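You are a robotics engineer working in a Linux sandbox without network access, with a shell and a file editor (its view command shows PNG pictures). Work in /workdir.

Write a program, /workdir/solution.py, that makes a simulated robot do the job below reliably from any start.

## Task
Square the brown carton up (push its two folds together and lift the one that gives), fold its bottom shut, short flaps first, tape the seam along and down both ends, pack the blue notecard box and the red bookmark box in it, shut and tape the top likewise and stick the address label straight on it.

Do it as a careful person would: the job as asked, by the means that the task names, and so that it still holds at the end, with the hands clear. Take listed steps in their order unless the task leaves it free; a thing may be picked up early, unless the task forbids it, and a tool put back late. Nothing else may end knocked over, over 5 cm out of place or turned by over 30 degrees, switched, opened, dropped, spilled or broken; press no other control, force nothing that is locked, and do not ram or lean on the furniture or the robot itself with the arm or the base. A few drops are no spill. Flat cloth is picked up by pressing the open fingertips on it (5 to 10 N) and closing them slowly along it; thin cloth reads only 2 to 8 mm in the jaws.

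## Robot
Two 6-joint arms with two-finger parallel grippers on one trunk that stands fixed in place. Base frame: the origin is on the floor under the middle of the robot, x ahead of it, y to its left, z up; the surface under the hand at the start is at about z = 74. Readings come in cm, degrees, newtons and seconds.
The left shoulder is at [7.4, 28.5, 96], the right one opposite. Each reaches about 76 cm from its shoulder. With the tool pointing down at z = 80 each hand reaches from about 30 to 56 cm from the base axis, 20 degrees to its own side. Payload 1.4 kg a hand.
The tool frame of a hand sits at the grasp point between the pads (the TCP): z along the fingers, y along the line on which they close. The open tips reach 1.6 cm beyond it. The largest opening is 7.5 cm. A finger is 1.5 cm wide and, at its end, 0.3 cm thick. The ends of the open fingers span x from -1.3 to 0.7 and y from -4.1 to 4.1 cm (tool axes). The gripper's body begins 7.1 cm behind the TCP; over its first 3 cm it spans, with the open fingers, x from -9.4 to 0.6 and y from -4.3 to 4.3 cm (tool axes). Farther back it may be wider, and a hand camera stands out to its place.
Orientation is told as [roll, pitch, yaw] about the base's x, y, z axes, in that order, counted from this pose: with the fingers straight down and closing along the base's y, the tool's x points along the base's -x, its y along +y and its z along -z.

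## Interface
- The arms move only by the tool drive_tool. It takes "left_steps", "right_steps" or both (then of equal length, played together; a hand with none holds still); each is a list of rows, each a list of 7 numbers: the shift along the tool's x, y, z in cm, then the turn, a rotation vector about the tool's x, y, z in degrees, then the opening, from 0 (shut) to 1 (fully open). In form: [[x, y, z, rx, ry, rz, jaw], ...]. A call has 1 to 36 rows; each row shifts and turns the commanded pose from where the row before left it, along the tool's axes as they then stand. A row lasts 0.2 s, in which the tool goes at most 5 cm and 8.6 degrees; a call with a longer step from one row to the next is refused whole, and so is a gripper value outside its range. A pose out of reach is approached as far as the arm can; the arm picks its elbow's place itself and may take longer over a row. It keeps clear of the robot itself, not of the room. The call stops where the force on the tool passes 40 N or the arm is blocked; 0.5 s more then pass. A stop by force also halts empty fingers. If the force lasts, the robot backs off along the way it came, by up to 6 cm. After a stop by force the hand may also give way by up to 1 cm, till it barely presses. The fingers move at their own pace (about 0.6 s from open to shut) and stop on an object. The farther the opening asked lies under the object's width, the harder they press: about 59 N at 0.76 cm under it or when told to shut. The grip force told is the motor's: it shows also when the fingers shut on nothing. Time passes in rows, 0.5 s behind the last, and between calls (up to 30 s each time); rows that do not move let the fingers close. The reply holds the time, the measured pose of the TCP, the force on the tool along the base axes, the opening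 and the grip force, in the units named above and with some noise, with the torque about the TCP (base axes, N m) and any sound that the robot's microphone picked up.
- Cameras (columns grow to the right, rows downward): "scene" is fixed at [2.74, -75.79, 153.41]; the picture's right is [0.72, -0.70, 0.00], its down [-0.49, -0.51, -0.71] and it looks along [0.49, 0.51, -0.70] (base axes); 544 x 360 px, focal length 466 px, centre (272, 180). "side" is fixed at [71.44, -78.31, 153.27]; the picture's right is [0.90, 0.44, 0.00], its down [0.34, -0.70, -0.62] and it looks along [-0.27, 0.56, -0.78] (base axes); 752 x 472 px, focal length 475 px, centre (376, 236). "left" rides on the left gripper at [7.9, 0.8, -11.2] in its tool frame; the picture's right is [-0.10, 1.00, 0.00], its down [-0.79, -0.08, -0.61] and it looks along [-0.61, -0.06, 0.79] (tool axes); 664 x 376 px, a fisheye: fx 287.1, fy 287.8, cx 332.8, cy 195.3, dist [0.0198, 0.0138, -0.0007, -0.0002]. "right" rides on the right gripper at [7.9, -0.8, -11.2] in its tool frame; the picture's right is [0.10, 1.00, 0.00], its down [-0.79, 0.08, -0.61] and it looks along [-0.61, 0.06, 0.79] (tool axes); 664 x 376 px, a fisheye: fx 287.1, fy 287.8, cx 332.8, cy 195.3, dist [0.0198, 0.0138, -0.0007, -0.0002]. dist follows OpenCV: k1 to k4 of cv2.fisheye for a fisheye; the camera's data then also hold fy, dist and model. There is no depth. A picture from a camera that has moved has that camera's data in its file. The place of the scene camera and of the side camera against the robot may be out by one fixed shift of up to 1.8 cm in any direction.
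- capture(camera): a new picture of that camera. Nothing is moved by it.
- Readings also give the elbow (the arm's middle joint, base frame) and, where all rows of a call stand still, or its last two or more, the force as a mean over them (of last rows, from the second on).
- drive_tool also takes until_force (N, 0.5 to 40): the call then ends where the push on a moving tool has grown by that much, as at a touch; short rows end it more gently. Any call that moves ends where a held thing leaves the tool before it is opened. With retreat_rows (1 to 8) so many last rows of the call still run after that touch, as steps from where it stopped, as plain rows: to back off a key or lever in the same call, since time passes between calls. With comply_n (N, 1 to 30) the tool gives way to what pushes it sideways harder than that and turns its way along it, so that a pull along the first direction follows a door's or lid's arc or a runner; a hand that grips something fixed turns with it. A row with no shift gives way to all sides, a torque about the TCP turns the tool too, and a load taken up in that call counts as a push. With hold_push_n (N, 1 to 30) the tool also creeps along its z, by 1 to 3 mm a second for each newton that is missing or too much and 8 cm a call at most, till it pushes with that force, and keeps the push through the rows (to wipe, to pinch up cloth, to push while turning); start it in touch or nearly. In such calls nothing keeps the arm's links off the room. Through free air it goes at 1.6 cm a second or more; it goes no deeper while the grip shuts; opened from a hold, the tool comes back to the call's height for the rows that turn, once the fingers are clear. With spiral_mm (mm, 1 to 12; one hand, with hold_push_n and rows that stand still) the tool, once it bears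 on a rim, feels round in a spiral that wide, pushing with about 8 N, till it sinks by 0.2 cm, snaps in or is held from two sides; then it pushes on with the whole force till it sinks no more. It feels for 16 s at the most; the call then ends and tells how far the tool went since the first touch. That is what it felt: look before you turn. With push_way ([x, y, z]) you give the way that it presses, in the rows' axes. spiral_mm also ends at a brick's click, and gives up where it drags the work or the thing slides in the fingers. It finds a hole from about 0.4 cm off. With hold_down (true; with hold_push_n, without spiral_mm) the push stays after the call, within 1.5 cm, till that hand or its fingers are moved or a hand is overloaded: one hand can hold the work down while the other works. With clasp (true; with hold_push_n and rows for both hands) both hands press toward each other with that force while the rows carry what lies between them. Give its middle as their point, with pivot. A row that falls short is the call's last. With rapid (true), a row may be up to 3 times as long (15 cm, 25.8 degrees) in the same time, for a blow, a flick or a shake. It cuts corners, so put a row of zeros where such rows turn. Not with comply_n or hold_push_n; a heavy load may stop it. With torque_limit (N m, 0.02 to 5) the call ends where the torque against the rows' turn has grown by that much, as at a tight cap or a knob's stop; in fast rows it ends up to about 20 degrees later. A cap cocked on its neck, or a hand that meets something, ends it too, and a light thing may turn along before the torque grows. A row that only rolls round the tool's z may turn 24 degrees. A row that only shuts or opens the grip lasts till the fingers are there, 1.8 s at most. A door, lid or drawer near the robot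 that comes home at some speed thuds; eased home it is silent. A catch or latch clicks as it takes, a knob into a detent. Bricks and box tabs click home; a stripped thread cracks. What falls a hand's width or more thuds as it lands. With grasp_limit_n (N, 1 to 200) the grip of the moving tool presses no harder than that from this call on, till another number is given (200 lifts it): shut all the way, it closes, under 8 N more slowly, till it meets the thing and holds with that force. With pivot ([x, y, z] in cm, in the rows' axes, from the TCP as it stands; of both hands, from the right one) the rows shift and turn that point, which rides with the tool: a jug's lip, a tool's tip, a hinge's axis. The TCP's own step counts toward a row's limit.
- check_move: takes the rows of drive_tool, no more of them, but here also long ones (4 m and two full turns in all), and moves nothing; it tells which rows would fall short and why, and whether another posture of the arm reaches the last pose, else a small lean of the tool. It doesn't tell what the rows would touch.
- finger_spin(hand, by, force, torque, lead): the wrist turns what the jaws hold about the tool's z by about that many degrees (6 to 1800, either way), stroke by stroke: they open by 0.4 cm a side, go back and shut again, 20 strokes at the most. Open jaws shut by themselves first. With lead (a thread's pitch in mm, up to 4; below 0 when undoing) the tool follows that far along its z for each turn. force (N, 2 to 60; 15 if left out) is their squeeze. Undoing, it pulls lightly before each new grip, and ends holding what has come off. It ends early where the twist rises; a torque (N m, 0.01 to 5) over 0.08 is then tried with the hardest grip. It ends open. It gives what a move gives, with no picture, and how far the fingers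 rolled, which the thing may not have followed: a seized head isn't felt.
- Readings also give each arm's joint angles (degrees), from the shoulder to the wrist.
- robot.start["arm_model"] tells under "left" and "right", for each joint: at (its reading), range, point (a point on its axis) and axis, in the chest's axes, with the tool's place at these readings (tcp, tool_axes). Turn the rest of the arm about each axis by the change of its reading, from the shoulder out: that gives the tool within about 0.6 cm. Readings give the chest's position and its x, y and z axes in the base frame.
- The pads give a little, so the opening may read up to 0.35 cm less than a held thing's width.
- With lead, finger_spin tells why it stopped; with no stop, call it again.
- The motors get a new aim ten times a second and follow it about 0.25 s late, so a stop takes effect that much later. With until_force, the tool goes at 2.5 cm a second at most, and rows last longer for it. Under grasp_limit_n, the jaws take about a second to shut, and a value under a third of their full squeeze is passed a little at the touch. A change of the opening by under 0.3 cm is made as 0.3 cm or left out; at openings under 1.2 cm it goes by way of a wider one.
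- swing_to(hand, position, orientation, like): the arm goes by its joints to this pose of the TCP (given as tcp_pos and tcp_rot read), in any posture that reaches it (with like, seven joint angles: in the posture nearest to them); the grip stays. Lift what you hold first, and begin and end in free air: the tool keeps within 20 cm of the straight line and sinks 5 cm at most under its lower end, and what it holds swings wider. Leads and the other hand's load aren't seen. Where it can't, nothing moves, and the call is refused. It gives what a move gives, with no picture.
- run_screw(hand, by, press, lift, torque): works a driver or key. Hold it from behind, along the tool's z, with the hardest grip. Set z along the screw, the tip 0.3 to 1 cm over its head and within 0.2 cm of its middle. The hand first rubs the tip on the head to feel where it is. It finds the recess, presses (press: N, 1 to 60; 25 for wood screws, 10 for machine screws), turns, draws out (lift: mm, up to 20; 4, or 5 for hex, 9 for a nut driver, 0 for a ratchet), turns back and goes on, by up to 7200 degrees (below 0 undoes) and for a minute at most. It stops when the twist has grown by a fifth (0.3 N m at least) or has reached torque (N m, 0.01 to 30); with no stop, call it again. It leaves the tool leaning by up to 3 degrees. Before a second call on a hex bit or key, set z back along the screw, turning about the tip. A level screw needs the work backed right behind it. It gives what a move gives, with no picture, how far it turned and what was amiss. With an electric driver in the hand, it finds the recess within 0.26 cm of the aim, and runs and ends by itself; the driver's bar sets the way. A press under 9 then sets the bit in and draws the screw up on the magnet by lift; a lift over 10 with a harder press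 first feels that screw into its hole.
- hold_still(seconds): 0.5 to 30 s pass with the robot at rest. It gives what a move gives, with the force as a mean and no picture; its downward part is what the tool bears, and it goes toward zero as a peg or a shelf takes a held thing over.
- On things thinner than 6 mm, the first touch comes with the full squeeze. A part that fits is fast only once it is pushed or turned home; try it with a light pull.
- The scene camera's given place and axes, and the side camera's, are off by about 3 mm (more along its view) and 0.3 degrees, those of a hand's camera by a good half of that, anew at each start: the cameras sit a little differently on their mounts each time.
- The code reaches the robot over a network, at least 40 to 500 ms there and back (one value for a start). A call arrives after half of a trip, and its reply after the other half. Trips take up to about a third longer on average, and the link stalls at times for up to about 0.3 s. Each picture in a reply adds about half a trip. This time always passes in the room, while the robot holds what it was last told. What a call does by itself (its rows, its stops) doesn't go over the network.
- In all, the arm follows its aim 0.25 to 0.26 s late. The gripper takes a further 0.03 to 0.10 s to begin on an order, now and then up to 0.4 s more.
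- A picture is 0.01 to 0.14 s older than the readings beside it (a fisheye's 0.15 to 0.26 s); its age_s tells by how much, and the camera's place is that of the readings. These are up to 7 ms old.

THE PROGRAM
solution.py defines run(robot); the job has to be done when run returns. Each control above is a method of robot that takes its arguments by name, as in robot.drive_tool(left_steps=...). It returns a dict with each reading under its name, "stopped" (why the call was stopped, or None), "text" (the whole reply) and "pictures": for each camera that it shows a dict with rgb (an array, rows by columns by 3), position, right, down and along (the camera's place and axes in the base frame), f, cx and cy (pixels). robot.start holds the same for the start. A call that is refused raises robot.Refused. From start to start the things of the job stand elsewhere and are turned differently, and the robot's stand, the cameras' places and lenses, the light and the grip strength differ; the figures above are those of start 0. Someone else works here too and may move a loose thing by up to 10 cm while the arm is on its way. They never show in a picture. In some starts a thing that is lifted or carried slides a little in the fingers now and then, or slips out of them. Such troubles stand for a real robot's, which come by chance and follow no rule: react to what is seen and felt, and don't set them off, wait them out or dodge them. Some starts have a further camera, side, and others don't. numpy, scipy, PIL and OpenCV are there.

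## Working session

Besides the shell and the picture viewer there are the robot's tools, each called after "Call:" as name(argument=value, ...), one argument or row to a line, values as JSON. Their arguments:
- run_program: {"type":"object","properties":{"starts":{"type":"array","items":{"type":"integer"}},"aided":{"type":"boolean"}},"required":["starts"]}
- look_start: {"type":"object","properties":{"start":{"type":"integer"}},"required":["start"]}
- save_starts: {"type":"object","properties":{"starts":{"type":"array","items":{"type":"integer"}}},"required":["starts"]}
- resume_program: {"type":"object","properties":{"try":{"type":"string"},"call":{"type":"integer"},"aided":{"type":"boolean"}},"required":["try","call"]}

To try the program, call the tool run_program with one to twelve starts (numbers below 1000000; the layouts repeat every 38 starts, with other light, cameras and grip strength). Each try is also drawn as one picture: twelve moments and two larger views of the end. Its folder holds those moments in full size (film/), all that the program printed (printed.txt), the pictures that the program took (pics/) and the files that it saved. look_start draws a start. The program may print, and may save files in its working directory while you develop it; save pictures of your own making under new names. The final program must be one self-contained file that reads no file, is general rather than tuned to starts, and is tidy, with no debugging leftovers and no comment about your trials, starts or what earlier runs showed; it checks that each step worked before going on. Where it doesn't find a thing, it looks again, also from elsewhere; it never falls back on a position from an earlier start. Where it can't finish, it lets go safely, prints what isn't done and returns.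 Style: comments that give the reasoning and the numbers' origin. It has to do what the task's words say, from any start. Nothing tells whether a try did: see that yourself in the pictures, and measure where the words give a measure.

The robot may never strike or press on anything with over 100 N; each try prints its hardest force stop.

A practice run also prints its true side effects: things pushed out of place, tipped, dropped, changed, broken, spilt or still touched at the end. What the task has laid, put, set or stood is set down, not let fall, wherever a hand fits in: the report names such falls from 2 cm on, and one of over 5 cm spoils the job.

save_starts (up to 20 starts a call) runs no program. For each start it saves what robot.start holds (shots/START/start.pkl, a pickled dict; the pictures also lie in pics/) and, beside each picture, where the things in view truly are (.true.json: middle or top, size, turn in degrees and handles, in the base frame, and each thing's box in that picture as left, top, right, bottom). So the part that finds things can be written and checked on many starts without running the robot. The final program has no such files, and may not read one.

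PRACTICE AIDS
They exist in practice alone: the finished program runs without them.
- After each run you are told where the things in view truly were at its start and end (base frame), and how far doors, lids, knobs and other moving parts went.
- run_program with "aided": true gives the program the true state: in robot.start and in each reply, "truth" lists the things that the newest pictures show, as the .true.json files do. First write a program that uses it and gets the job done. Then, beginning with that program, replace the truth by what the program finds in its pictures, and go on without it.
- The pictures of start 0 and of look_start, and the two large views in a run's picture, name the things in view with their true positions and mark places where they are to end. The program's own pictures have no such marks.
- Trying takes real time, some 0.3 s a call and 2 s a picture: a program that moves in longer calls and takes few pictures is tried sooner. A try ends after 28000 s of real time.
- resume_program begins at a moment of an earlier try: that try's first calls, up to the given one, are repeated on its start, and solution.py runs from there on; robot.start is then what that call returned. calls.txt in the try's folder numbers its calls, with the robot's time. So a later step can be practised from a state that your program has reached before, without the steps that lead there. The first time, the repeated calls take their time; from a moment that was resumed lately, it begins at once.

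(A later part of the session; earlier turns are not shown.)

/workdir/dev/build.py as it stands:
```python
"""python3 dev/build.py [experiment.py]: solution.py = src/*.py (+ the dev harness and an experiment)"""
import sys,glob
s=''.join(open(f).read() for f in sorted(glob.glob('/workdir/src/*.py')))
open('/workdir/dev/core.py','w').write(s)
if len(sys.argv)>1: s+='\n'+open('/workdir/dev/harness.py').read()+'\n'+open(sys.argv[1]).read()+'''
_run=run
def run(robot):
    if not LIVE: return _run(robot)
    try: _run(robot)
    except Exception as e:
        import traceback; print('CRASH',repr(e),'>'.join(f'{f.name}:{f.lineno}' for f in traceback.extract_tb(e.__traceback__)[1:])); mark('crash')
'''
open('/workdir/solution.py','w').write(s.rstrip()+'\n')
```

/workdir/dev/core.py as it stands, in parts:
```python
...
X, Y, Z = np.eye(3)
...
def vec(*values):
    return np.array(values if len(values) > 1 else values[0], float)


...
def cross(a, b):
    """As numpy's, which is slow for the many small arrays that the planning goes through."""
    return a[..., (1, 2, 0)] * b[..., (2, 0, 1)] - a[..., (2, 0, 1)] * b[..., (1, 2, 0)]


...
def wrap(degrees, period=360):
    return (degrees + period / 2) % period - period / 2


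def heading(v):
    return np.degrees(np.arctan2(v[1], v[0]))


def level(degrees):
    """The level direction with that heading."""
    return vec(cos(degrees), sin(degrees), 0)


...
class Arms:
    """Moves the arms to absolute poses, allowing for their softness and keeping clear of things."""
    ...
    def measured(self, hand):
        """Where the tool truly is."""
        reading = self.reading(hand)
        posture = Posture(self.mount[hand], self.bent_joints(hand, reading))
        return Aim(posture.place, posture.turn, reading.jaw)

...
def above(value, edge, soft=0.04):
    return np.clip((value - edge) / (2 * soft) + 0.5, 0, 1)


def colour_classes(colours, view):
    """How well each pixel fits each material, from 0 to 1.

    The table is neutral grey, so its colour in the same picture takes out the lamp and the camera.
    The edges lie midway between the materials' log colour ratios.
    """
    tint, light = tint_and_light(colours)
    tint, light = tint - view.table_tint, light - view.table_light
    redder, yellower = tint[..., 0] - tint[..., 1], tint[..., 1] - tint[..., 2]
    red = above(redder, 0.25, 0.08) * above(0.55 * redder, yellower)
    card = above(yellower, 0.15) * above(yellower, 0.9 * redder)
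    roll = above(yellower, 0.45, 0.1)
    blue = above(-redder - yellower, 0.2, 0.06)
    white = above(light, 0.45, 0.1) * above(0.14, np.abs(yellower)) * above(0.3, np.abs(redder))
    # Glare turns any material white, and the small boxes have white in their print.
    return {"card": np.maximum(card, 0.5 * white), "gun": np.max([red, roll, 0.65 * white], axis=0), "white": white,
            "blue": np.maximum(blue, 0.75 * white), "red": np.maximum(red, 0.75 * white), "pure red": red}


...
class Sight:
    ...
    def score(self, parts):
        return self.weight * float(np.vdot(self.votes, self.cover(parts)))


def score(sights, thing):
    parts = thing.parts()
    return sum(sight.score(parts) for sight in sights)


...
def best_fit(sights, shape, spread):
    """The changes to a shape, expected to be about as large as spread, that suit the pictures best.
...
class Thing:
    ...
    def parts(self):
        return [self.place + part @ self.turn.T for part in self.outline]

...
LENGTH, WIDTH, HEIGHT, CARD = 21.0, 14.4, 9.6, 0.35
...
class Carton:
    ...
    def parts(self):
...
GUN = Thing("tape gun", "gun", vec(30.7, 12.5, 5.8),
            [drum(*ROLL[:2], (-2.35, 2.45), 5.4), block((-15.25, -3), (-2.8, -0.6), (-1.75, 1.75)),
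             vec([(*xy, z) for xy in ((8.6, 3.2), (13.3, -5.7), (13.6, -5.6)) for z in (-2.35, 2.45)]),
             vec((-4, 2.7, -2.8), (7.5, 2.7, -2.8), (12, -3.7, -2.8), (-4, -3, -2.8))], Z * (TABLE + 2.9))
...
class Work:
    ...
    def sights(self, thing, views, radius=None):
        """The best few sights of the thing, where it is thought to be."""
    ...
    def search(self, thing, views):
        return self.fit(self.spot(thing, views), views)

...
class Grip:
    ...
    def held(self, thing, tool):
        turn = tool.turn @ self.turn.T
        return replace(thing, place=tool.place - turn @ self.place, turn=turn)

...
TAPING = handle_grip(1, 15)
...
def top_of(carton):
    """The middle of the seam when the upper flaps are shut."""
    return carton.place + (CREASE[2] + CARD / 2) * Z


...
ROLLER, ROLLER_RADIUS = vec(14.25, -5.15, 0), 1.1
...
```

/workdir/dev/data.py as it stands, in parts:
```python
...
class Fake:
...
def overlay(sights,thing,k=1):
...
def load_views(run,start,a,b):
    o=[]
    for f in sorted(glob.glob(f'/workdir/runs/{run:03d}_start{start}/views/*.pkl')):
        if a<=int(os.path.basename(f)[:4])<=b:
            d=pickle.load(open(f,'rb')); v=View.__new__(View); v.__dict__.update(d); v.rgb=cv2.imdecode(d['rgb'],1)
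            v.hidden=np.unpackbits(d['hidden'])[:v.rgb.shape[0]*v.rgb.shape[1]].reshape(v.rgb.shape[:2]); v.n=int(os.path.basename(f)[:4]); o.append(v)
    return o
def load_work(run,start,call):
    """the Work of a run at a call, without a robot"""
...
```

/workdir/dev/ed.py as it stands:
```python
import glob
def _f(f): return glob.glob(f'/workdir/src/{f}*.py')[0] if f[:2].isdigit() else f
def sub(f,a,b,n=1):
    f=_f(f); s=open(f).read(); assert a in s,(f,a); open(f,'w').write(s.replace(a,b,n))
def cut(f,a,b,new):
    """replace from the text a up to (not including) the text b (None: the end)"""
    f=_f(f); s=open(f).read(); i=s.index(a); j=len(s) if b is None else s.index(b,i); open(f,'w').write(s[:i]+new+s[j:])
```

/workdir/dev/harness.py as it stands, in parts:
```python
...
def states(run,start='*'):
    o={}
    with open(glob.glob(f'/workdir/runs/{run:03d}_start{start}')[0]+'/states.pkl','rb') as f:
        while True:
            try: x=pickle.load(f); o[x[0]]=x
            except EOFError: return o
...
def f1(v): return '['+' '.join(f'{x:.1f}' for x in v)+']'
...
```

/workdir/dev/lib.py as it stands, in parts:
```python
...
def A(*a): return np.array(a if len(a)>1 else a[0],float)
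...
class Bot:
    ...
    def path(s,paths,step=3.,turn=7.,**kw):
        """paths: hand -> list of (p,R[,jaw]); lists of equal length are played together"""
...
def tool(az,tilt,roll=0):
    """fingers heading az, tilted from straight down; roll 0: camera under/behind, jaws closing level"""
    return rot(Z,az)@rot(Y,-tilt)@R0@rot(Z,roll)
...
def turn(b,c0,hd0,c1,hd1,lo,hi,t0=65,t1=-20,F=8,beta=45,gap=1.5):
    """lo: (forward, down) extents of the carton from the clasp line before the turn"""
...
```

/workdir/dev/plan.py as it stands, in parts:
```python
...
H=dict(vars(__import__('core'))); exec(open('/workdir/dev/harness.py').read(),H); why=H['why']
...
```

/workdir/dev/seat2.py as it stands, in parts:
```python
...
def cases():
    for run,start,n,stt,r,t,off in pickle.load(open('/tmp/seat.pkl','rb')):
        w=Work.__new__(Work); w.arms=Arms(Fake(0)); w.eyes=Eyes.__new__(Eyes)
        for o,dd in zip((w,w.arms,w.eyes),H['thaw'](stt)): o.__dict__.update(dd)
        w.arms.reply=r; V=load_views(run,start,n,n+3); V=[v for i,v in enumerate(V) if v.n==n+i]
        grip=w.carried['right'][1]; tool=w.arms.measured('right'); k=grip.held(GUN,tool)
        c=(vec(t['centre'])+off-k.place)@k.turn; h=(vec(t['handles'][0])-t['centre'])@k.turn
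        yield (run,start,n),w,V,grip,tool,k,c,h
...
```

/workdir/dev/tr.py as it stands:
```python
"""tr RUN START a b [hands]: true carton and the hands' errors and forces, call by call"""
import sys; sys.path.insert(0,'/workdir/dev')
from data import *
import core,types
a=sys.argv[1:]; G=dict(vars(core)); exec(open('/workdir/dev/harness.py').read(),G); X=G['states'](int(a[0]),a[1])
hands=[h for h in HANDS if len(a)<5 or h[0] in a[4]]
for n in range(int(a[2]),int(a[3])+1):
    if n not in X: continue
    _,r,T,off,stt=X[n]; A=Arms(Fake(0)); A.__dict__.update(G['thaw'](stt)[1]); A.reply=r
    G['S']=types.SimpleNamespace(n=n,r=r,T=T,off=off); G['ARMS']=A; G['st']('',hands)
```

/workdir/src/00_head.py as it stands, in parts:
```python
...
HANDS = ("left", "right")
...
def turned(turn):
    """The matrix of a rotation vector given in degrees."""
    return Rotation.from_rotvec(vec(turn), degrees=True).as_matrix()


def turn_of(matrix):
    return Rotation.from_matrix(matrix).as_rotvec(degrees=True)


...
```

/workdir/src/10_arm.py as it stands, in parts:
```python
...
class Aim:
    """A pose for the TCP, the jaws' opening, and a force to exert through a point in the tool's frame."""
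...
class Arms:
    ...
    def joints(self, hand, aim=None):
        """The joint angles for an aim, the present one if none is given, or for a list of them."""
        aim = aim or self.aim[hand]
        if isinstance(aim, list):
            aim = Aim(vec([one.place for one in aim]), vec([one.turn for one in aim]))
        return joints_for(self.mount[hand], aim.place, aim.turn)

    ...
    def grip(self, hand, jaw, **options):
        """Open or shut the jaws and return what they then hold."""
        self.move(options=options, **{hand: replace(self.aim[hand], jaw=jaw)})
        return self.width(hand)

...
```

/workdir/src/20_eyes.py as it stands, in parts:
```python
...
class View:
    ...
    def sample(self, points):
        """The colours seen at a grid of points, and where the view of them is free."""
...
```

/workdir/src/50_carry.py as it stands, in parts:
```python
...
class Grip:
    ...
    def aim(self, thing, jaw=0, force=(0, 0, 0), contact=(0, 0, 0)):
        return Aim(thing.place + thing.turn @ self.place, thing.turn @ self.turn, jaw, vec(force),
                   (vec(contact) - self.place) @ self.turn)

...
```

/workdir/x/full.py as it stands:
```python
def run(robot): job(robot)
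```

```bash
cd /workdir; cat > dev/tg.py <<'E'
"""tg RUN START a b: true roller against the true carton, call by call"""
import sys; sys.path.insert(0,'/workdir/dev')
from data import *
import core,types
a=sys.argv[1:]; G=dict(vars(core)); exec(open('/workdir/dev/harness.py').read(),G); X=G['states'](int(a[0]),a[1]); f1=G['f1']
for n in range(int(a[2]),int(a[3])+1):
    if n not in X: continue
    _,r,T,off,stt=X[n]; A=Arms(Fake(0)); D=G['thaw'](stt); A.__dict__.update(D[1]); A.reply=r
    G['S']=types.SimpleNamespace(n=n,r=r,T=T,off=off); G['ARMS']=A
    if 'right' not in D[0]['carried']: continue
    K=D[0]['things']['carton']; c,d,_,u=G['tframe'](); d=d*np.sign(d@level(K.yaw)); F=np.c_[d,np.cross(Z,d),Z]
    k=TAPING.held(GUN,A.measured('right')); t=T['red tape gun']; e=vec(t['centre'])+off-k.place; rr=k.place+k.turn@ROLLER
    print(n,'roller',f1((rr-c-4.97*Z)@F),f'lean{np.degrees(np.arctan2(-k.turn[:,0]@d,-k.turn[2,0])):.0f}','slid',f1(e@k.turn),'carton',f1((c-K.place)@F),f'{wrap(heading(d)-K.yaw):.0f}','F',f1(G['push']('right')@F),'L',f1(G['push']('left')@F),r.get('heard') or '')
E
python3 dev/tg.py 97 67 292 336
```

```text
292 roller [-33.5 15.3 -10.4] lean89 slid [0.2 0.2 -0.2] carton [0.2 0.1 -0.1] 0 F [-0.3 -0.6 5.0] L [-2.1 0.3 -15.3] 
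293 roller [-16.0 0.7 -11.0] lean-38 slid [0.4 -0.1 -0.1] carton [0.2 0.1 -0.1] 0 F [0.8 -0.8 3.9] L [-2.0 0.3 -15.3] 
294 roller [-16.3 -0.0 -5.4] lean-35 slid [0.4 0.1 0.0] carton [0.2 0.1 -0.1] 0 F [-1.5 -0.6 4.9] L [-2.0 0.3 -15.3] 
295 roller [-16.3 -0.0 -5.3] lean-35 slid [0.3 0.1 -0.0] carton [0.2 0.1 -0.1] 0 F [-1.5 -0.8 4.7] L [-2.0 0.3 -15.3] 
296 roller [-16.3 -0.0 -5.3] lean-35 slid [0.3 0.1 -0.0] carton [0.2 0.1 -0.1] 0 F [-1.5 -0.8 4.7] L [-2.0 0.3 -15.3] 
297 roller [-16.3 -0.0 -5.3] lean-35 slid [0.3 0.1 -0.0] carton [0.2 0.1 -0.1] 0 F [-1.5 -0.8 4.7] L [-2.0 0.3 -15.3] 
298 roller [-16.3 -0.0 -5.3] lean-35 slid [0.3 0.1 -0.0] carton [0.2 0.1 -0.1] 0 F [-1.5 -0.8 4.7] L [-2.0 0.3 -15.3] 
299 roller [-16.3 -0.0 -5.3] lean-35 slid [0.3 0.1 -0.0] carton [0.2 0.1 -0.1] 0 F [-1.5 -0.8 4.7] L [-2.0 0.3 -15.3] 
300 roller [-12.0 0.3 -4.8] lean-36 slid [0.4 0.0 0.0] carton [0.2 0.1 -0.1] 0 F [0.1 -3.3 3.6] L [-0.9 0.3 -14.3] 
301 roller [-12.0 0.1 -4.8] lean-36 slid [0.4 0.1 0.1] carton [0.2 0.1 -0.1] 0 F [4.0 -1.8 3.7] L [-0.1 0.1 -12.6] 
302 roller [-12.0 0.2 -5.0] lean-35 slid [0.3 -0.0 0.0] carton [0.3 0.1 -0.1] 0 F [-0.1 -2.5 4.0] L [-0.0 0.4 -13.7] 
303 roller [-12.1 0.8 -3.2] lean-42 slid [0.4 0.1 0.0] carton [3.8 0.0 -0.1] 1 F [3.2 -1.0 3.8] L [-0.6 0.3 -12.2] rip
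304 roller [-12.1 0.4 -4.7] lean-35 slid [0.4 0.1 0.0] carton [0.3 0.1 -0.1] 1 F [3.1 -2.2 3.4] L [-0.2 0.2 -13.0] rip
305 roller [-12.0 0.3 -2.2] lean-30 slid [0.3 0.1 0.1] carton [0.3 0.1 -0.1] 1 F [2.6 -1.2 4.4] L [-0.1 0.3 -12.9] 
306 roller [-11.9 0.3 -1.3] lean-25 slid [0.3 0.0 -0.0] carton [0.2 0.1 -0.1] 1 F [1.0 -1.5 3.7] L [-0.1 0.3 -13.5] rip
307 roller [-12.1 0.1 2.0] lean-15 slid [0.2 0.1 -0.0] carton [0.2 0.1 -0.1] 1 F [-0.6 -1.0 3.7] L [-0.5 0.3 -14.5] 
308 roller [-10.0 0.3 1.6] lean-5 slid [0.2 0.1 -0.0] carton [0.2 0.1 -0.1] 1 F [-0.5 -1.6 3.2] L [-0.4 0.4 -14.4] 
309 roller [-9.8 0.4 1.4] lean-1 slid [0.3 0.0 -0.0] carton [0.3 0.1 -0.1] 2 F [-0.6 -1.4 -3.9] L [-0.4 0.4 -14.4] rip
310 roller [-4.1 0.1 1.3] lean9 slid [0.2 0.0 -0.1] carton [0.3 0.1 -0.1] 2 F [0.3 -0.8 -3.7] L [-0.3 0.3 -13.9] rip, rip
311 roller [-4.0 0.1 1.4] lean9 slid [0.2 0.1 -0.0] carton [0.3 0.1 -0.1] 2 F [0.3 -0.8 -3.7] L [2.2 0.3 1.2] 
312 roller [-4.0 0.1 1.4] lean9 slid [0.3 0.1 -0.0] carton [0.3 0.1 -0.1] 2 F [0.3 -0.9 -3.8] L [-0.2 0.6 -0.4] 
313 roller [-4.0 0.1 1.4] lean9 slid [0.2 0.1 -0.0] carton [0.2 0.1 -0.1] 1 F [0.3 -0.9 -3.8] L [-0.7 0.6 -13.0] 
314 roller [2.1 -0.1 1.3] lean24 slid [0.3 0.1 -0.1] carton [0.2 0.1 -0.1] 1 F [0.0 -1.3 -5.2] L [-1.1 0.5 -13.0] rip, rip
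315 roller [7.6 -0.2 1.1] lean42 slid [0.2 0.2 -0.1] carton [0.2 0.1 -0.1] 1 F [1.9 0.6 -3.1] L [-1.1 0.5 -13.0] rip, rip
316 roller [8.2 0.1 1.1] lean47 slid [0.2 0.1 -0.2] carton [0.2 0.1 -0.1] 1 F [2.5 1.5 -1.2] L [-0.4 0.4 -13.2] 
317 roller [8.9 -0.2 1.1] lean48 slid [0.0 0.0 -0.2] carton [0.2 0.1 -0.1] 1 F [1.4 0.3 4.0] L [-0.4 0.4 -13.2] 
318 roller [12.2 -0.5 1.1] lean47 slid [0.2 0.0 -0.2] carton [0.2 0.1 -0.1] 1 F [1.2 0.3 4.6] L [-0.7 0.5 -13.3] 
319 roller [12.2 -0.4 -2.5] lean47 slid [0.2 0.0 -0.2] carton [0.2 0.1 -0.1] 1 F [0.2 -0.6 3.5] L [-0.4 0.5 -13.3] 
320 roller [11.9 -0.3 -2.8] lean47 slid [0.1 -0.2 -0.1] carton [0.2 0.1 -0.1] 1 F [-4.9 -0.5 2.9] L [1.9 0.6 -13.3] snap, rip
321 roller [11.9 -0.4 -4.4] lean47 slid [0.0 -0.2 -0.1] carton [0.2 0.1 -0.1] 1 F [-4.7 -0.2 3.1] L [1.9 0.6 -13.3] rip
322 roller [11.9 -0.4 -5.9] lean47 slid [0.1 -0.2 -0.1] carton [0.2 0.1 -0.1] 1 F [-4.5 0.1 3.3] L [1.9 0.6 -13.3] 
323 roller [12.0 -0.5 -5.6] lean39 slid [0.1 -0.2 -0.1] carton [0.2 0.1 -0.1] 1 F [-4.9 -0.0 4.7] L [1.9 0.6 -13.3] snap
324 roller [12.3 -0.7 -5.2] lean31 slid [0.1 -0.2 -0.1] carton [0.2 0.1 -0.1] 1 F [-6.1 -1.6 2.7] L [1.9 0.6 -13.3] 
325 roller [12.5 -0.9 -4.8] lean26 slid [0.2 -0.2 -0.1] carton [0.2 0.1 -0.1] 1 F [-1.8 1.4 4.5] L [0.8 0.6 -13.2] 
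326 roller [15.5 -0.4 -3.9] lean25 slid [0.2 -0.1 -0.2] carton [0.2 0.1 -0.1] 1 F [0.3 0.1 4.5] L [-0.4 0.4 -13.1] 
327 roller [-16.3 0.4 -4.8] lean-35 slid [0.4 -0.1 -0.2] carton [0.2 0.1 -0.1] 1 F [-1.2 -1.6 3.9] L [-0.2 -0.1 0.5] 
328 roller [-31.4 9.6 -6.4] lean-114 slid [0.3 0.3 -0.1] carton [0.2 0.1 -0.1] 1 F [1.2 -0.4 5.5] L [-0.4 0.0 0.5] 
329 roller [-37.2 15.9 -9.7] lean92 slid [0.3 0.2 -0.3] carton [0.2 0.1 -0.1] 1 F [0.5 -1.1 5.1] L [-0.3 -0.0 0.5] 
330 roller [-37.2 15.9 -9.7] lean93 slid [0.3 0.2 -0.3] carton [0.2 0.1 -0.1] 1 F [0.5 -1.0 5.1] L [-0.3 0.0 0.5] 
331 roller [-37.2 15.9 -9.7] lean93 slid [0.3 0.2 -0.3] carton [0.2 0.1 -0.1] 1 F [0.5 -1.0 5.1] L [-0.3 0.0 0.5] 
332 roller [-37.2 15.9 -9.7] lean93 slid [0.3 0.2 -0.3] carton [0.2 0.1 -0.1] 1 F [0.5 -1.0 5.1] L [-0.3 0.0 0.5] 
333 roller [-37.2 15.9 -9.7] lean93 slid [0.3 0.2 -0.3] carton [0.2 0.1 -0.1] 1 F [0.5 -1.0 5.1] L [-0.3 0.0 0.5] 
334 roller [-37.2 15.9 -9.7] lean93 slid [0.3 0.2 -0.3] carton [0.2 0.1 -0.1] 1 F [0.5 -1.0 5.1] L [-0.3 0.0 0.5] 
335 roller [-37.3 16.9 -10.3] lean93 slid [0.4 0.2 -0.2] carton [0.2 0.1 -0.1] 1 F [-0.0 -1.2 2.8] L [-0.3 0.0 0.5] 
```

```bash
cd /workdir; cat > dev/snd.py <<'E'
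"""snd RUN...: sounds along each tape run, with the aimed roller place"""
import sys; sys.path.insert(0,'/workdir/dev')
from plan import *
for run in sys.argv[1:]:
  for d in sorted(glob.glob(f'runs/{int(run):03d}_start*')):
    if not os.path.exists(d+'/states.pkl'): continue
    s=d.split('start')[1]; X=H['states'](int(run),s); o=[]; last=-99
    for n,(_,r,T,off,stt) in X.items():
        h=r.get('heard') or ''
        if ('rip' in h or 'snap' in h) and r['t']!=last:
            D=H['thaw'](stt); K=D[0]['things']['carton']; k=TAPING.held(GUN,D[1]['aim']['right']); p=(k.place+k.turn@ROLLER-top_of(K))@K.turn
            if r['t']-last>40: o.append(f'\n{run}:{s} @{n}')
            last=r['t']; o.append(f"{p[0]:.0f},{p[2]:.0f}:"+''.join('r' if 'rip' in x else 'SNAP' for x in h.split(',')))
    print(*o,end='')
print()
E
python3 dev/snd.py 97 94; python3 dev/tg.py 97 67 438 461 | cut -c1-140
```

```text
97:41 @270 -12,-5:r -12,-2:r -10,1:r -4,1:rr 2,1:rr 8,1:rr 12,-2:r 12,-4:r 12,-6:SNAP 
97:41 @509 -12,-5:r -12,-2:SNAPrr -10,1:r -4,1:r 2,1:rr 8,1:rr 9,1:r 12,-2:r 12,-4:r 12,-6:SNAPr 12,-6:SNAP
97:46 @281 -12,-5:r -12,-2:r -10,1:r -4,1:rr 2,1:rr 8,1:rr 9,1:r 12,-2:r 12,-4:r 12,-6:SNAP 
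97:46 @518 -12,-5:r -12,-5:SNAPrSNAPr -12,-2:SNAPr -10,1:r -4,1:rr 2,1:rr 8,1:rr 9,1:r 12,-2:r 12,-4:r 12,-6:SNAPr 12,-6:SNAP
97:50 @244 -12,-5:r -12,-2:r -10,1:r -4,1:rr 2,1:rr 8,1:rr 9,1:r 12,-2:r 12,-4:r 12,-6:SNAP 
97:50 @518 -12,-5:r -12,-2:SNAPr -10,1:r -4,1:rr 2,1:rr 8,1:rr 12,-2:r 12,-4:r 12,-6:SNAPr 12,-6:SNAP
97:55 @243 -12,-5:r -12,-2:r -10,1:r -4,1:rr 2,1:rr 8,1:rr 9,1:r 12,-2:r 12,-4:r 12,-6:SNAP 
97:55 @480 -12,-5:rSNAPrSNAPr -12,-5:SNAPr -12,-2:r -10,1:r -4,1:rr 2,1:rr 8,1:rr 9,1:r 12,-2:r 12,-6:rSNAPr 12,-6:SNAP
97:67 @303 -12,-5:r -12,-5:r -12,-1:r -10,1:r -4,1:rr 2,1:rr 8,1:rr 12,-2:SNAPr 12,-4:r 12,-6:SNAP 
97:67 @441 -12,-2:r -10,1:r -4,1:rr -4,1:r 2,1:rr 8,1:r 12,-6:SNAP 
97:67 @543 -12,-5:r -12,-2:r -10,1:r -4,1:rr 2,1:rr 8,1:rr 12,-2:r 12,-4:r 12,-6:SNAP 
97:67 @898 -12,-5:r -12,-2:SNAPr -10,1:r -4,1:rr 2,1:rr 8,1:rr 12,-2:r 12,-4:rSNAPr 12,-6:SNAP
94:0 @458 -12,-5:r -12,-2:r -10,1:r -4,1:rr 2,1:rr 8,1:rr 12,-2:r 12,-5:r 12,-6:SNAP 
94:0 @697 -12,-5:r -12,-5:SNAPr -12,-2:SNAPr -10,1:r -4,1:rr 2,1:rr 8,1:rr 9,1:r 12,-2:r 12,-5:rSNAPr 12,-5:SNAP
94:1 @228 -12,-5:r -12,-2:r -10,1:r -4,1:rr 2,1:rr 8,1:rr 12,-2:r 12,-6:r 12,-6:SNAP 
94:1 @466 -12,-5:r -12,-5:SNAPr -12,-2:r -10,1:r -4,1:rr 2,1:rr 8,1:rr 9,1:r 12,-2:r 12,-6:rSNAPr 12,-6:SNAP
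94:17 @243 -12,-5:r -12,-2:r -10,1:r -4,1:rr 2,1:rr 8,1:rr 9,1:r 12,-2:r 12,-6:r 12,-6:SNAP
94:32 @293 -13,-3:r -13,-0:r -13,1:r -4,3:SNAP 10,3:r 15,-3:SNAP 
94:32 @372 -13,-3:r -13,-0:r -13,1:r -4,3:SNAP 9,3:r 14,-3:SNAP 
94:32 @451 -13,-3:r -13,-0:r -13,1:r -4,3:SNAP 13,-4:r 15,-3:SNAP 
94:32 @554 -13,-3:r -13,-0:r -13,0:r -4,3:SNAP 
94:32 @634 -12,-4:r -12,-1:r -12,2:r -4,2:r 2,2:SNAPrr 9,2:rr 12,-5:rSNAP 
94:32 @713 -12,-5:r -12,-2:r -10,1:r -4,1:rr -4,1:r 2,1:rr 8,1:rr 9,1:r 12,-2:r 12,-6:r 12,-6:SNAP 
94:32 @958 -12,-5:r -12,-2:r -10,1:r -4,1:rr 2,1:rr 8,1:rr 9,1:r 12,-2:r 12,-4:r 12,-6:SNAPr 12,-6:SNAP
438 roller [-12.7 0.6 -5.1] lean-35 slid [0.0 -0.0 -0.0] carton [0.5 -1.2 -0.1] -2 F [-0.2 -0.1 4.4] L [-2.4 0.6 -4.6] 
439 roller [-12.5 0.5 -4.9] lean-35 slid [0.0 0.1 -0.0] carton [0.5 -1.2 -0.1] -2 F [5.7 0.2 4.0] L [-5.0 0.5 -4.9] 
440 roller [-12.6 0.6 -5.0] lean-35 slid [0.1 0.0 -0.0] carton [0.7 -1.1 -0.1] -2 F [2.8 -0.6 4.2] L [-3.6 0.5 -4.6] 
441 roller [-12.5 0.4 -2.3] lean-30 slid [0.1 0.1 -0.0] carton [0.7 -1.1 -0.1] -2 F [2.3 1.4 4.7] L [-3.6 0.5 -4.7] rip
442 roller [-12.6 0.7 -1.6] lean-26 slid [0.0 0.1 0.0] carton [0.7 -1.1 -0.1] -2 F [0.7 -0.5 4.6] L [-2.3 0.5 -4.1] 
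443 roller [-12.5 0.6 1.8] lean-15 slid [0.1 0.1 -0.1] carton [0.7 -1.2 -0.1] -2 F [-0.8 -0.3 4.5] L [-1.2 0.4 -3.4] 
444 roller [-10.3 0.8 1.3] lean-5 slid [0.0 0.2 -0.2] carton [0.7 -1.2 -0.1] -2 F [-0.7 0.3 4.8] L [-1.2 0.4 -3.4] 
445 roller [-10.3 0.9 1.1] lean-1 slid [-0.0 0.0 -0.1] carton [0.7 -1.2 -0.1] -2 F [-0.6 -0.2 -2.6] L [-1.2 0.4 -3.4] rip
446 roller [-4.3 1.0 1.1] lean9 slid [0.0 0.1 -0.1] carton [0.7 -1.2 -0.1] -2 F [0.3 0.5 -2.4] L [-2.0 0.4 -3.7] rip, rip
447 roller [-2.4 1.1 1.1] lean9 slid [-0.0 0.1 -0.0] carton [-1.2 -1.2 -0.1] -2 F [0.4 0.3 -2.4] L [-0.6 0.6 -0.7] rip
448 roller [-2.4 1.1 1.1] lean9 slid [-0.0 0.0 -0.1] carton [-1.2 -1.2 -0.1] -2 F [0.4 0.3 -2.5] L [1.4 -0.2 -0.3] 
449 roller [-2.4 1.1 1.1] lean9 slid [-0.0 0.0 -0.1] carton [-1.2 -1.2 -0.1] -2 F [0.3 0.3 -2.5] L [-0.5 0.3 -13.1] 
450 roller [3.4 1.1 1.1] lean24 slid [-0.0 0.1 -0.1] carton [-1.2 -1.2 -0.1] -2 F [1.1 1.1 -2.6] L [-1.1 0.4 -13.1] rip, rip
451 roller [11.5 3.8 -3.8] lean38 slid [-0.1 -0.0 -0.3] carton [-1.2 -1.2 -0.1] -2 F [0.6 -0.3 4.8] L [-1.2 0.4 -13.1] rip
452 roller [12.1 3.0 -2.7] lean43 slid [-0.1 0.0 -0.2] carton [-1.2 -1.2 -0.1] -2 F [0.7 -0.2 4.6] L [-0.5 0.3 -13.2] 
453 roller [10.6 1.8 0.5] lean47 slid [-0.2 0.1 -0.2] carton [-1.2 -1.2 -0.1] -2 F [1.2 0.2 4.8] L [-0.5 0.3 -13.2] 
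454 roller [13.8 1.6 1.0] lean47 slid [-0.1 0.0 -0.2] carton [-1.2 -1.2 -0.1] -2 F [0.7 -0.5 4.4] L [-0.7 0.2 -13.2] 
455 roller [13.6 1.8 -2.6] lean47 slid [-0.2 0.0 -0.2] carton [-1.2 -1.2 -0.1] -2 F [0.0 -1.1 3.5] L [-0.6 0.4 -13.2] 
456 roller [9.3 3.7 -2.0] lean54 slid [-0.3 -0.0 -0.2] carton [-1.1 -1.2 0.1] -2 F [-0.7 -0.2 3.6] L [0.9 0.8 -13.3] 
457 roller [9.3 3.8 -3.5] lean54 slid [-0.2 -0.1 -0.2] carton [-1.1 -1.2 0.1] -2 F [-1.4 -1.0 3.1] L [1.0 0.8 -13.3] 
458 roller [9.4 3.8 -5.1] lean54 slid [-0.2 -0.0 -0.2] carton [-1.2 -1.3 0.1] -2 F [-1.0 -0.5 3.4] L [1.0 0.7 -13.3] 
459 roller [9.4 3.2 -4.9] lean46 slid [-0.2 -0.1 -0.2] carton [-1.2 -1.3 0.1] -2 F [-0.6 1.1 5.1] L [1.0 0.7 -13.3] 
460 roller [9.6 2.7 -5.1] lean37 slid [-0.3 -0.1 -0.1] carton [-1.2 -1.3 0.1] -2 F [-1.6 0.7 4.6] L [1.1 0.8 -13.3] snap
461 roller [10.8 2.9 -5.5] lean30 slid [-0.2 -0.1 -0.2] carton [-1.1 -1.2 0.1] -2 F [1.0 1.3 5.6] L [0.1 0.6 -13.2] 
```

```bash
cd /workdir; cat > dev/ends.py <<'E'
"""ends RUN:START...: both end walls after the last taping, rectified"""
import sys; sys.path.insert(0,'/workdir/dev')
from plan import *
import re
rows=[]
for a in sys.argv[2:]:
    run,s=map(int,a.split(':')); L=open(f'runs/{run:03d}_start{s}/log.txt').read(); row=[]
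    for step in sys.argv[1].split(','):
        n=int(re.search(rf'== {step} \w+: call (\d+)',L)[1]); w=load_work(run,s,n); c=w.carton; V=[v for v in load_views(run,s,n-9,n) if v.camera in HANDS][-2:]
        d=level(c.yaw)
        for v in V:
            out=d if v.camera=='left' else -d; e=top_of(c)+out*(LENGTH+CARD)/2; k=16
            t=np.arange(-4,11,1/k)[:,None,None]; u=np.arange(-6,6,1/k)[None,:,None]
            P=e+np.where(t<0,t*out,-t*Z)+u*cross(Z,out); im=np.clip(v.sample(P)[0],0,255).astype('u1').copy()
            for z in (0,3,5): cv2.line(im,(0,(z+4)*k),(10,(z+4)*k),(0,0,255),2)
            cv2.putText(im,f'{s} {step} '+('far' if v.camera=='left' else 'first'),(14,14),0,.5,(0,0,255),2); row.append(im)
    rows+=row
rows+=[rows[0]*0]*(-len(rows)%6)
cv2.imwrite('v/a.png',np.vstack([np.hstack(rows[i:i+6]) for i in range(0,len(rows),6)])[...,::-1])
E
python3 dev/ends.py 7,14 97:41 97:46 97:55 97:50 97:67
```

```text
(no output)
```

View /workdir/v/a.png

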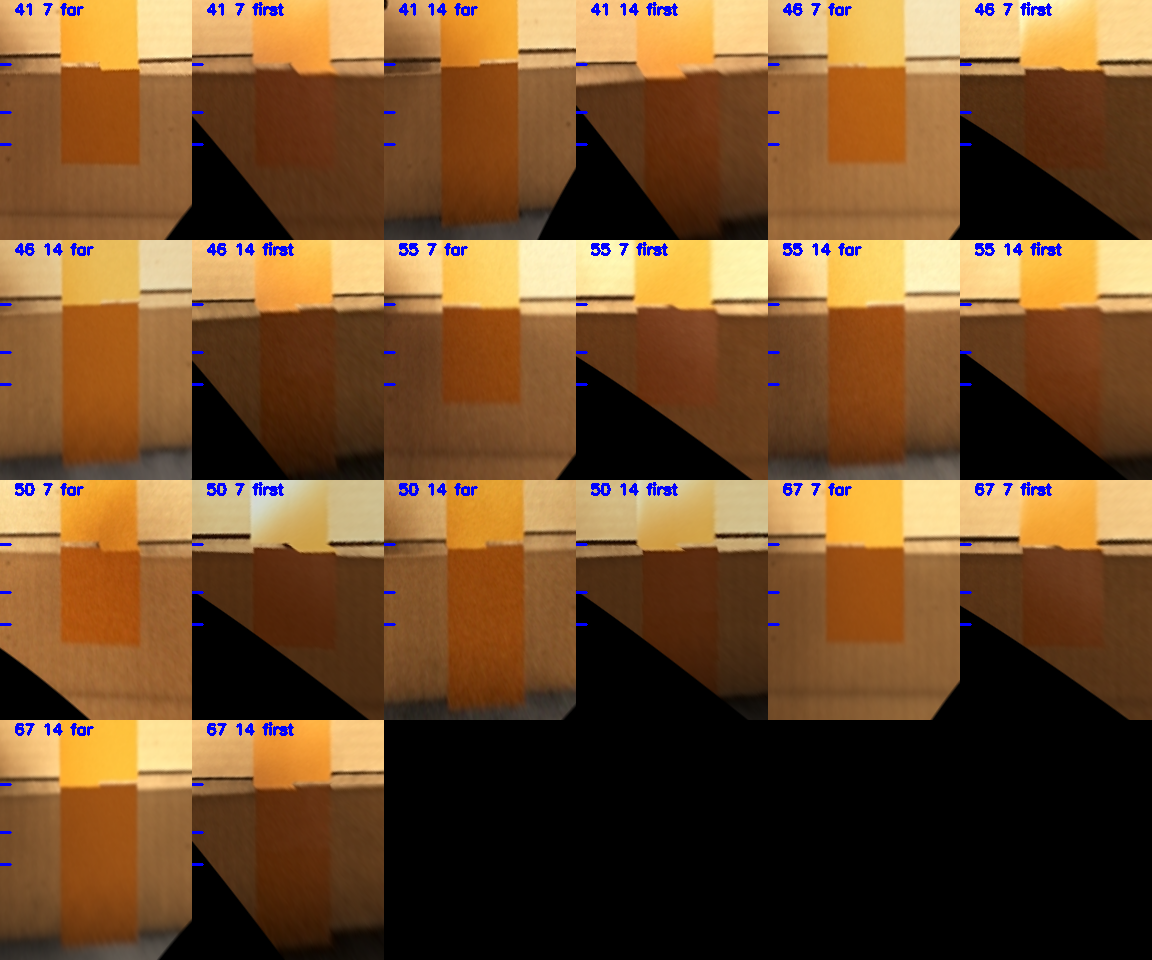

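```bash
cd /workdir; python3 dev/tr.py 97 67 334 347 | cut -c1-60,95-200; sed -n 336,347p runs/097_start67/calls.txt | tr '\n' ';'; cat > /tmp/a.py <<'E'
import sys; sys.path.insert(0,'/workdir/dev')
from plan import *
for n in range(335,346):
    w=load_work(97,67,n); print(n,[ (w.arms.aim[h].place.round(),w.arms.joints(h).round()) for h in HANDS])
E
python3 /tmp/a.py | sed 's/array//g'
```

```text
#334  c[39.1 -16.7 86.1] hd127 dz0.00 th90 sh89 B:90,90,90,9.2 -0.3 0.5] w0.0 R e[0.4 -0.3 0.0] F[0.5 1.0 5.1] w2.2
#335  c[39.1 -16.7 86.1] hd127 dz0.00 th90 sh89 B:90,90,90,9.2 -0.3 0.5] w0.0 R e[0.3 -0.5 0.6] F[1.0 0.7 2.8] w2.2
#336  c[39.1 -16.7 86.1] hd127 dz0.00 th90 sh89 B:90,90,90,9.2 -0.3 0.5] w0.0 R e[-1.2 -0.6 -1.4] F[1.2 0.4 3.4] w2.2
#337  c[39.1 -16.7 86.1] hd127 dz0.00 th90 sh89 B:90,90,90,9.2 -0.3 0.5] w0.0 R e[-0.1 -0.5 -0.2] F[0.4 0.4 0.4] w5.3
#338  c[39.1 -16.7 86.1] hd127 dz0.00 th90 sh89 B:90,90,90,9.2 -0.3 0.5] w0.0 R e[-0.1 -0.4 -0.4] F[-0.0 0.1 1.0] w5.3
#339  c[39.1 -16.7 86.1] hd127 dz0.00 th90 sh89 B:90,90,90,9.4 -0.5 -0.3] w0.0 R e[-0.1 -0.4 -0.4] F[-0.1 0.1 1.0] w5.3
#340  c[39.1 -16.7 86.1] hd127 dz0.00 th90 sh89 B:90,90,90,9.3 -0.4 -0.2] w0.0 R e[-0.1 -0.4 -0.4] F[-0.1 0.1 1.0] w5.3
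#341  c[39.1 -16.7 86.1] hd127 dz0.00 th90 sh89 B:90,90,90,9.3 -0.4 -0.2] w0.0 R e[-0.1 -0.4 -0.4] F[-0.1 0.1 1.0] w5.3
#342  c[39.1 -16.7 86.1] hd127 dz0.00 th90 sh89 B:90,90,90,9.3 -0.4 -0.2] w0.0 R e[-0.0 -0.3 0.2] F[1.0 1.5 -2.3] w5.3
#343  c[39.1 -16.7 86.1] hd127 dz0.00 th90 sh89 B:90,90,90,9.3 -0.4 -0.2] w0.0 R e[-0.0 -0.3 0.2] F[1.0 1.5 -2.3] w5.3
#344  c[39.1 -16.7 86.1] hd127 dz0.00 th90 sh89 B:90,90,90,9.3 -0.4 -0.2] w0.0 R e[-0.0 -0.3 0.2] F[1.0 1.5 -2.3] w5.3
#345  c[39.1 -16.7 86.1] hd127 dz0.00 th90 sh89 B:90,90,90,9.3 -0.4 -0.2] w0.0 R e[-0.0 -0.3 0.2] F[1.0 1.5 -2.3] w5.3
#346  c[39.1 -16.7 86.1] hd127 dz0.00 th90 sh89 B:90,90,90,9.3 -0.4 -0.2] w0.0 R e[-0.0 -0.3 0.2] F[1.0 1.5 -2.3] w5.3
#347  c[39.1 -16.7 86.1] hd127 dz0.00 th90 sh89 B:90,90,90,9.3 -0.4 -0.2] w0.0 R e[-0.0 -0.3 0.2] F[1.0 1.5 -2.3] w5.3
336 675.3 s drive_tool;337 676.3 s drive_tool;338 678.3 s drive_tool;339 681.5 s drive_tool;340 682.6 s hold_still;341 682.7 s capture;342 686.8 s drive_tool;343 687.9 s hold_still;344 688.0 s capture;345 689.1 s hold_still;346 689.2 s capture;347 689.4 s capture;335 [(([42., -5., 95.]), ([-26.,  45.,  77.,  25., -70., -25.])), (([ 29., -63.,  80.]), ([-66.,  41.,  96.,  46.,  12.,  82.]))]
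336 [(([42., -5., 95.]), ([-26.,  45.,  77.,  25., -70., -25.])), (([ 29., -63.,  80.]), ([-66.,  41.,  96.,  47.,  12.,  82.]))]
337 [(([42., -5., 95.]), ([-26.,  45.,  77.,  25., -70., -25.])), (([ 29., -63.,  80.]), ([-66.,  41.,  96.,  47.,  12.,  82.]))]
338 [(([42., -5., 95.]), ([-26.,  45.,  77.,  25., -70., -25.])), (([ 29., -63.,  89.]), ([-66.,  32.,  88.,  63.,  12.,  83.]))]
339 [(([ 35.,  -3., 104.]), ([-39.,  25.,  65.,  63., -22., -31.])), (([ 29., -63.,  89.]), ([-66.,  32.,  88.,  63.,  12.,  83.]))]
340 [(([ 35.,  -3., 104.]), ([-39.,  25.,  65.,  63., -22., -31.])), (([ 29., -63.,  89.]), ([-66.,  32.,  88.,  63.,  12.,  83.]))]
341 [(([ 35.,  -3., 104.]), ([-39.,  25.,  65.,  63., -22., -31.])), (([ 29., -63.,  89.]), ([-66.,  32.,  88.,  63.,  12.,  83.]))]
342 [(([ 35.,  -3., 104.]), ([-39.,  25.,  65.,  63., -22., -31.])), (([ 27., -23., 104.]), ([ -2., -25., 116.,  65.,  18.,  32.]))]
343 [(([ 35.,  -3., 104.]), ([-39.,  25.,  65.,  63., -22., -31.])), (([ 27., -23., 104.]), ([ -2., -25., 116.,  65.,  18.,  32.]))]
344 [(([ 35.,  -3., 104.]), ([-39.,  25.,  65.,  63., -22., -31.])), (([ 27., -23., 104.]), ([ -2., -25., 116.,  65.,  18.,  32.]))]
345 [(([ 35.,  -3., 104.]), ([-39.,  25.,  65.,  63., -22., -31.])), (([ 27., -23., 104.]), ([ -2., -25., 116.,  65.,  18.,  32.]))]
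```

```bash
cd /workdir; cat dev/seat.py | head -40; cat > /tmp/a.py <<'E'
import sys; sys.path.insert(0,'/workdir/dev')
from plan import *
w=load_work(97,67,330); V=load_views(97,67,331,334); thing,grip=w.carried['right']; tool=w.arms.measured('right')
def slid(change): return grip.held(thing, Aim(tool.place + tool.turn @ (change * (1, 0, 1)), tool.turn @ turned(change * Y)))
g=grip.held(thing,tool); S=w.sights(g,V); print(g.place,w.T['red tape gun']['centre'],[v.camera for v in V])
F=[g]+[best_fit(S, slid, vec(0.5, turn, 0.5)) for turn in (0,4)]
for f in F: print(round(score(S,f)),[round(s.score(f.parts())) for s in S],(f.place-g.place)@g.turn,turn_of(g.turn.T@f.turn))
o=overlay(S,g,1.2); p=overlay(S,F[1],1.2)
cv2.imwrite('v/a.png',np.vstack([np.hstack(o[0::2]),np.hstack(p[1::2])])[...,::-1])
E
python3 /tmp/a.py
```

```text
"""moments at which the held gun is looked at -> /tmp/seat.pkl"""
import sys; sys.path.insert(0,'/workdir/dev')
from plan import *
import re
out=[]
for d in sorted(glob.glob('/workdir/runs/0[89][0-9]_start*')):
    run,start=map(int,re.findall(r'(\d+)_start(\d+)',d)[0])
    if run<84 or not os.path.exists(d+'/states.pkl') or not os.path.isdir(d+'/views'): continue
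    names=sorted(os.listdir(d+'/views')); S=H['states'](run,start)
    for i,f in enumerate(names[:-2]):
        n=int(f[:4])
        if 'left' in f and names[i+1]==f'{n+1:04d}_right.pkl' and n in S:
            w=Work.__new__(Work); w.arms=Arms(Fake(0)); w.eyes=Eyes.__new__(Eyes)
            _,r,T,off,stt=S[n]
            for o,dd in zip((w,w.arms,w.eyes),H['thaw'](stt)): o.__dict__.update(dd)
            w.arms.reply=r
            if 'right' in getattr(w,'carried',{}) and 'red tape gun' in S[n+2][2]:
                T=S[n+2][2]; out.append((run,start,n,stt,r,T['red tape gun'],off))
pickle.dump(out,open('/tmp/seat.pkl','wb')); print(len(out)); print(out[0][5])
[ 34.15 -58.32  81.27] [34.5, -58.2, 81.0] ['left', 'right', 'scene', 'side']
289 [167, 113, 8, 0] [0. 0. 0.] [0. 0. 0.]
365 [258, 105, 2, 0] [ 0.82 -0.   -3.21] [0. 0. 0.]
402 [283, 119, 0, 0] [ 0.28 -0.   -2.58] [-0.   22.21 -0.  ]
```

View /workdir/v/a.png

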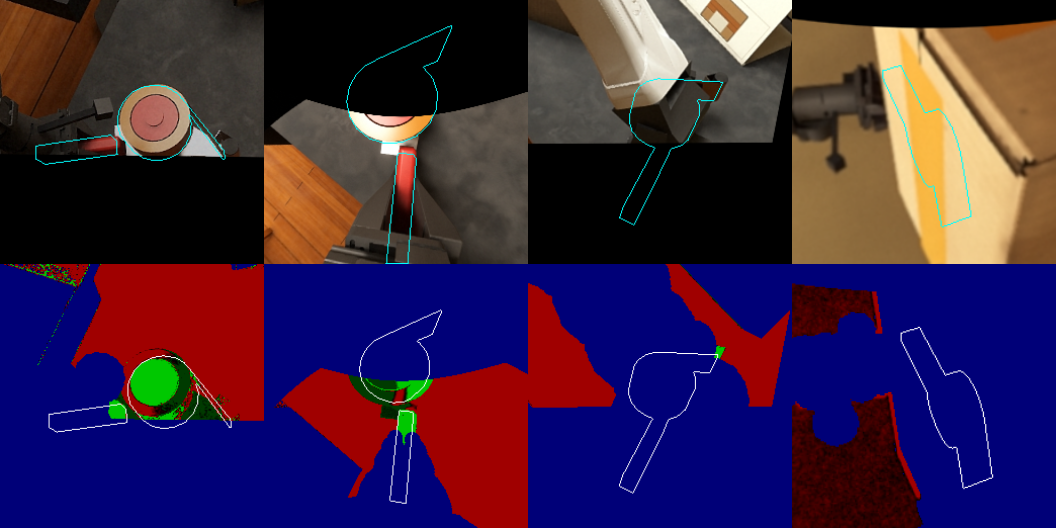

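```bash
cd /workdir; cat dev/seat2.py; python3 dev/seat.py | head -1; ls -d runs/*/views | wc -l
```

```text
import sys; sys.path.insert(0,'/workdir/dev')
from plan import *
import core
def cases():
    for run,start,n,stt,r,t,off in pickle.load(open('/tmp/seat.pkl','rb')):
        w=Work.__new__(Work); w.arms=Arms(Fake(0)); w.eyes=Eyes.__new__(Eyes)
        for o,dd in zip((w,w.arms,w.eyes),H['thaw'](stt)): o.__dict__.update(dd)
        w.arms.reply=r; V=load_views(run,start,n,n+3); V=[v for i,v in enumerate(V) if v.n==n+i]
        grip=w.carried['right'][1]; tool=w.arms.measured('right'); k=grip.held(GUN,tool)
        c=(vec(t['centre'])+off-k.place)@k.turn; h=(vec(t['handles'][0])-t['centre'])@k.turn
        yield (run,start,n),w,V,grip,tool,k,c,h
if __name__=='__main__':
  for tag,w,V,grip,tool,k,c,h in cases():
    a=wrap(heading(h)-heading(vec(-9.3,-1.7,0)))
    def slid(change): return grip.held(GUN, Aim(tool.place + tool.turn @ (change * (1, 0, 1)), tool.turn @ turned(change * Y)))
    f=w.fit(k,V,slid,(0.5,4,0.5)); true=c+turned(Z*a)@ROLLER-ROLLER
    print(tag,len(V),f'z{k.place[2]:.0f}','true roller',true[:2].round(1),f'{a:.0f}','fit',None if not f else ((f.place+f.turn@ROLLER-k.place)@k.turn-ROLLER)[:2].round(1))
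79
66
```

```bash
cd /workdir; PYTHONPATH=dev python3 - <<'E'
from ed import *
sub('30','''    # Glare turns any material white, and the small boxes have white in their print.
    return {"card": np.maximum(card, 0.5 * white), "gun": np.max([red, roll, 0.65 * white], axis=0), "white": white,''','''    pale = above(light, 0.4, 0.1) * above(yellower, -0.14) * above(redder, -0.15)
    # Glare turns any material pale or white, and the small boxes have white in their print.
    return {"card": np.maximum(card, 0.5 * white), "gun": np.max([red, roll, 0.7 * pale], axis=0), "white": white,''')
E
cat > /tmp/a.py <<'E'
from seat2 import *
R=[]
for tag,w,V,grip,tool,k,c,h in cases():
    def slid(change): return grip.held(GUN, Aim(tool.place + tool.turn @ (change * (1, 0, 1)), tool.turn @ turned(change * Y)))
    S=w.sights(k,V); s0=score(S,k); F=[best_fit(S, slid, vec(0.5, turn, 0.5)) for turn in (0,4)]
    a=wrap(heading(h)-heading(vec(-9.3,-1.7,0)))
    e=[((f.place-k.place)@k.turn-c) for f in F]; g=[score(S,f)-s0 for f in F]
    R.append((np.linalg.norm(c),np.linalg.norm(e[0]),g[0],np.linalg.norm(e[1]),g[1]))
    if g[0]>40 or g[1]>100 or np.linalg.norm(c)>0.9: print(tag,'true',c.round(1),'err',e[0].round(1),round(g[0]),e[1].round(1),round(g[1]),round(s0))
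R=vec(R); print(np.percentile(R,[50,90,100],axis=0))
E
cp dev/core.py /tmp/core_old.py; python3 dev/build.py x/full.py; PYTHONPATH=dev python3 /tmp/a.py
```

```text
Traceback (most recent call last):
  File "/tmp/a.py", line 1, in <module>
    from seat2 import *
  File "/workdir/dev/seat2.py", line 2, in <module>
    from plan import *
  File "/workdir/dev/plan.py", line 3, in <module>
    from data import *
  File "/workdir/dev/data.py", line 3, in <module>
    from core import *
  File "/workdir/dev/core.py", line 12, in <module>
    import cv2
ModuleNotFoundError: No module named 'cv2'
```

```bash
cd /workdir; echo $PYTHONPATH; sed -i '1i import sys; sys.path.insert(0,"/workdir/dev")' /tmp/a.py; python3 /tmp/a.py
```

```text
(86, 2, 271) true [ 0.3  0.1 -0.6] err [ 0.2 -0.1 -0.2] 103 [ 0.  -0.1  0.1] 122 283
(86, 5, 213) true [-0.6  0.1  0.1] err [ 0.2 -0.1 -0.3] 41 [ 0.2 -0.1 -0.3] 42 701
(86, 5, 249) true [-0.5 -0.   0.1] err [-0.1  0.  -0.2] 61 [-0.1  0.  -0.2] 61 676
(87, 5, 430) true [ 0.   0.2 -0.8] err [ 0.2 -0.2 -0.1] 74 [ 0.2 -0.2  0.1] 108 264
(87, 5, 464) true [ 0.4  0.1 -1.3] err [ 0.  -0.1 -0.9] 320 [ 0.1 -0.1 -0.2] 430 273
(87, 6, 437) true [ 0.3  0.2 -0.5] err [ 0.  -0.2 -0.1] 88 [-0.1 -0.2  0. ] 90 709
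(90, 33, 255) true [ 3.  -1.4 -8.2] err [0.  1.4 0.2] 849 [-0.5  1.4  1.9] 1159 -399
(92, 33, 214) true [-0.3  0.   0.1] err [ 0.1 -0.   0.2] 43 [ 0.4 -0.   0. ] 53 470
(92, 33, 247) true [0.8 0.2 0. ] err [-0.  -0.2 -0.2] 87 [-0.2 -0.2 -0.1] 98 845
(92, 33, 430) true [-0.3  0.   0.2] err [ 0.1 -0.   0.1] 51 [ 0.1 -0.   0.2] 50 500
(94, 32, 401) true [ 0.1  0.1 -0.3] err [-0.2 -0.1 -0.3] 42 [-0.2 -0.1 -0.3] 45 589
(94, 32, 480) true [ 0.   0.1 -0.3] err [-0.2 -0.1 -0.4] 50 [-0.2 -0.1 -0.3] 52 589
(97, 41, 504) true [ 0.3  0.1 -0.4] err [-0.2 -0.1 -0.2] 54 [-0.2 -0.1 -0.1] 56 213
(97, 41, 538) true [ 0.7  0.2 -0.3] err [-0.3 -0.2  0.1] 54 [-0.2 -0.2 -0. ] 64 1054
(97, 46, 309) true [ 1.2  0.1 -0.2] err [-0.2 -0.1  0.1] 185 [-0.2 -0.1 -0. ] 190 673
(97, 46, 547) true [ 0.8  0.1 -0. ] err [-0.3 -0.1  0.1] 86 [-0.2 -0.1  0.1] 90 784
(97, 50, 272) true [ 0.5  0.3 -0.2] err [-0.1 -0.3 -0.5] 123 [-0.1 -0.3 -0.4] 122 1137
(97, 55, 271) true [ 0.   0.1 -0.3] err [-0.  -0.1 -0.3] 47 [ 0.2 -0.1 -0.2] 50 700
(97, 67, 467) true [ 0.7  0.2 -0.4] err [-0.  -0.2 -0.1] 46 [ 0.2 -0.2 -0.2] 65 485
(97, 67, 926) true [0.2 0.1 0.2] err [-0.1 -0.1  0.6] 56 [ 0.  -0.1  0.2] 61 578
[[   0.34    0.28   17.95    0.27   24.63]
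 [   0.75    0.47   76.12    0.51   89.9 ]
 [   8.84    1.42  849.46    2.43 1158.75]]
```

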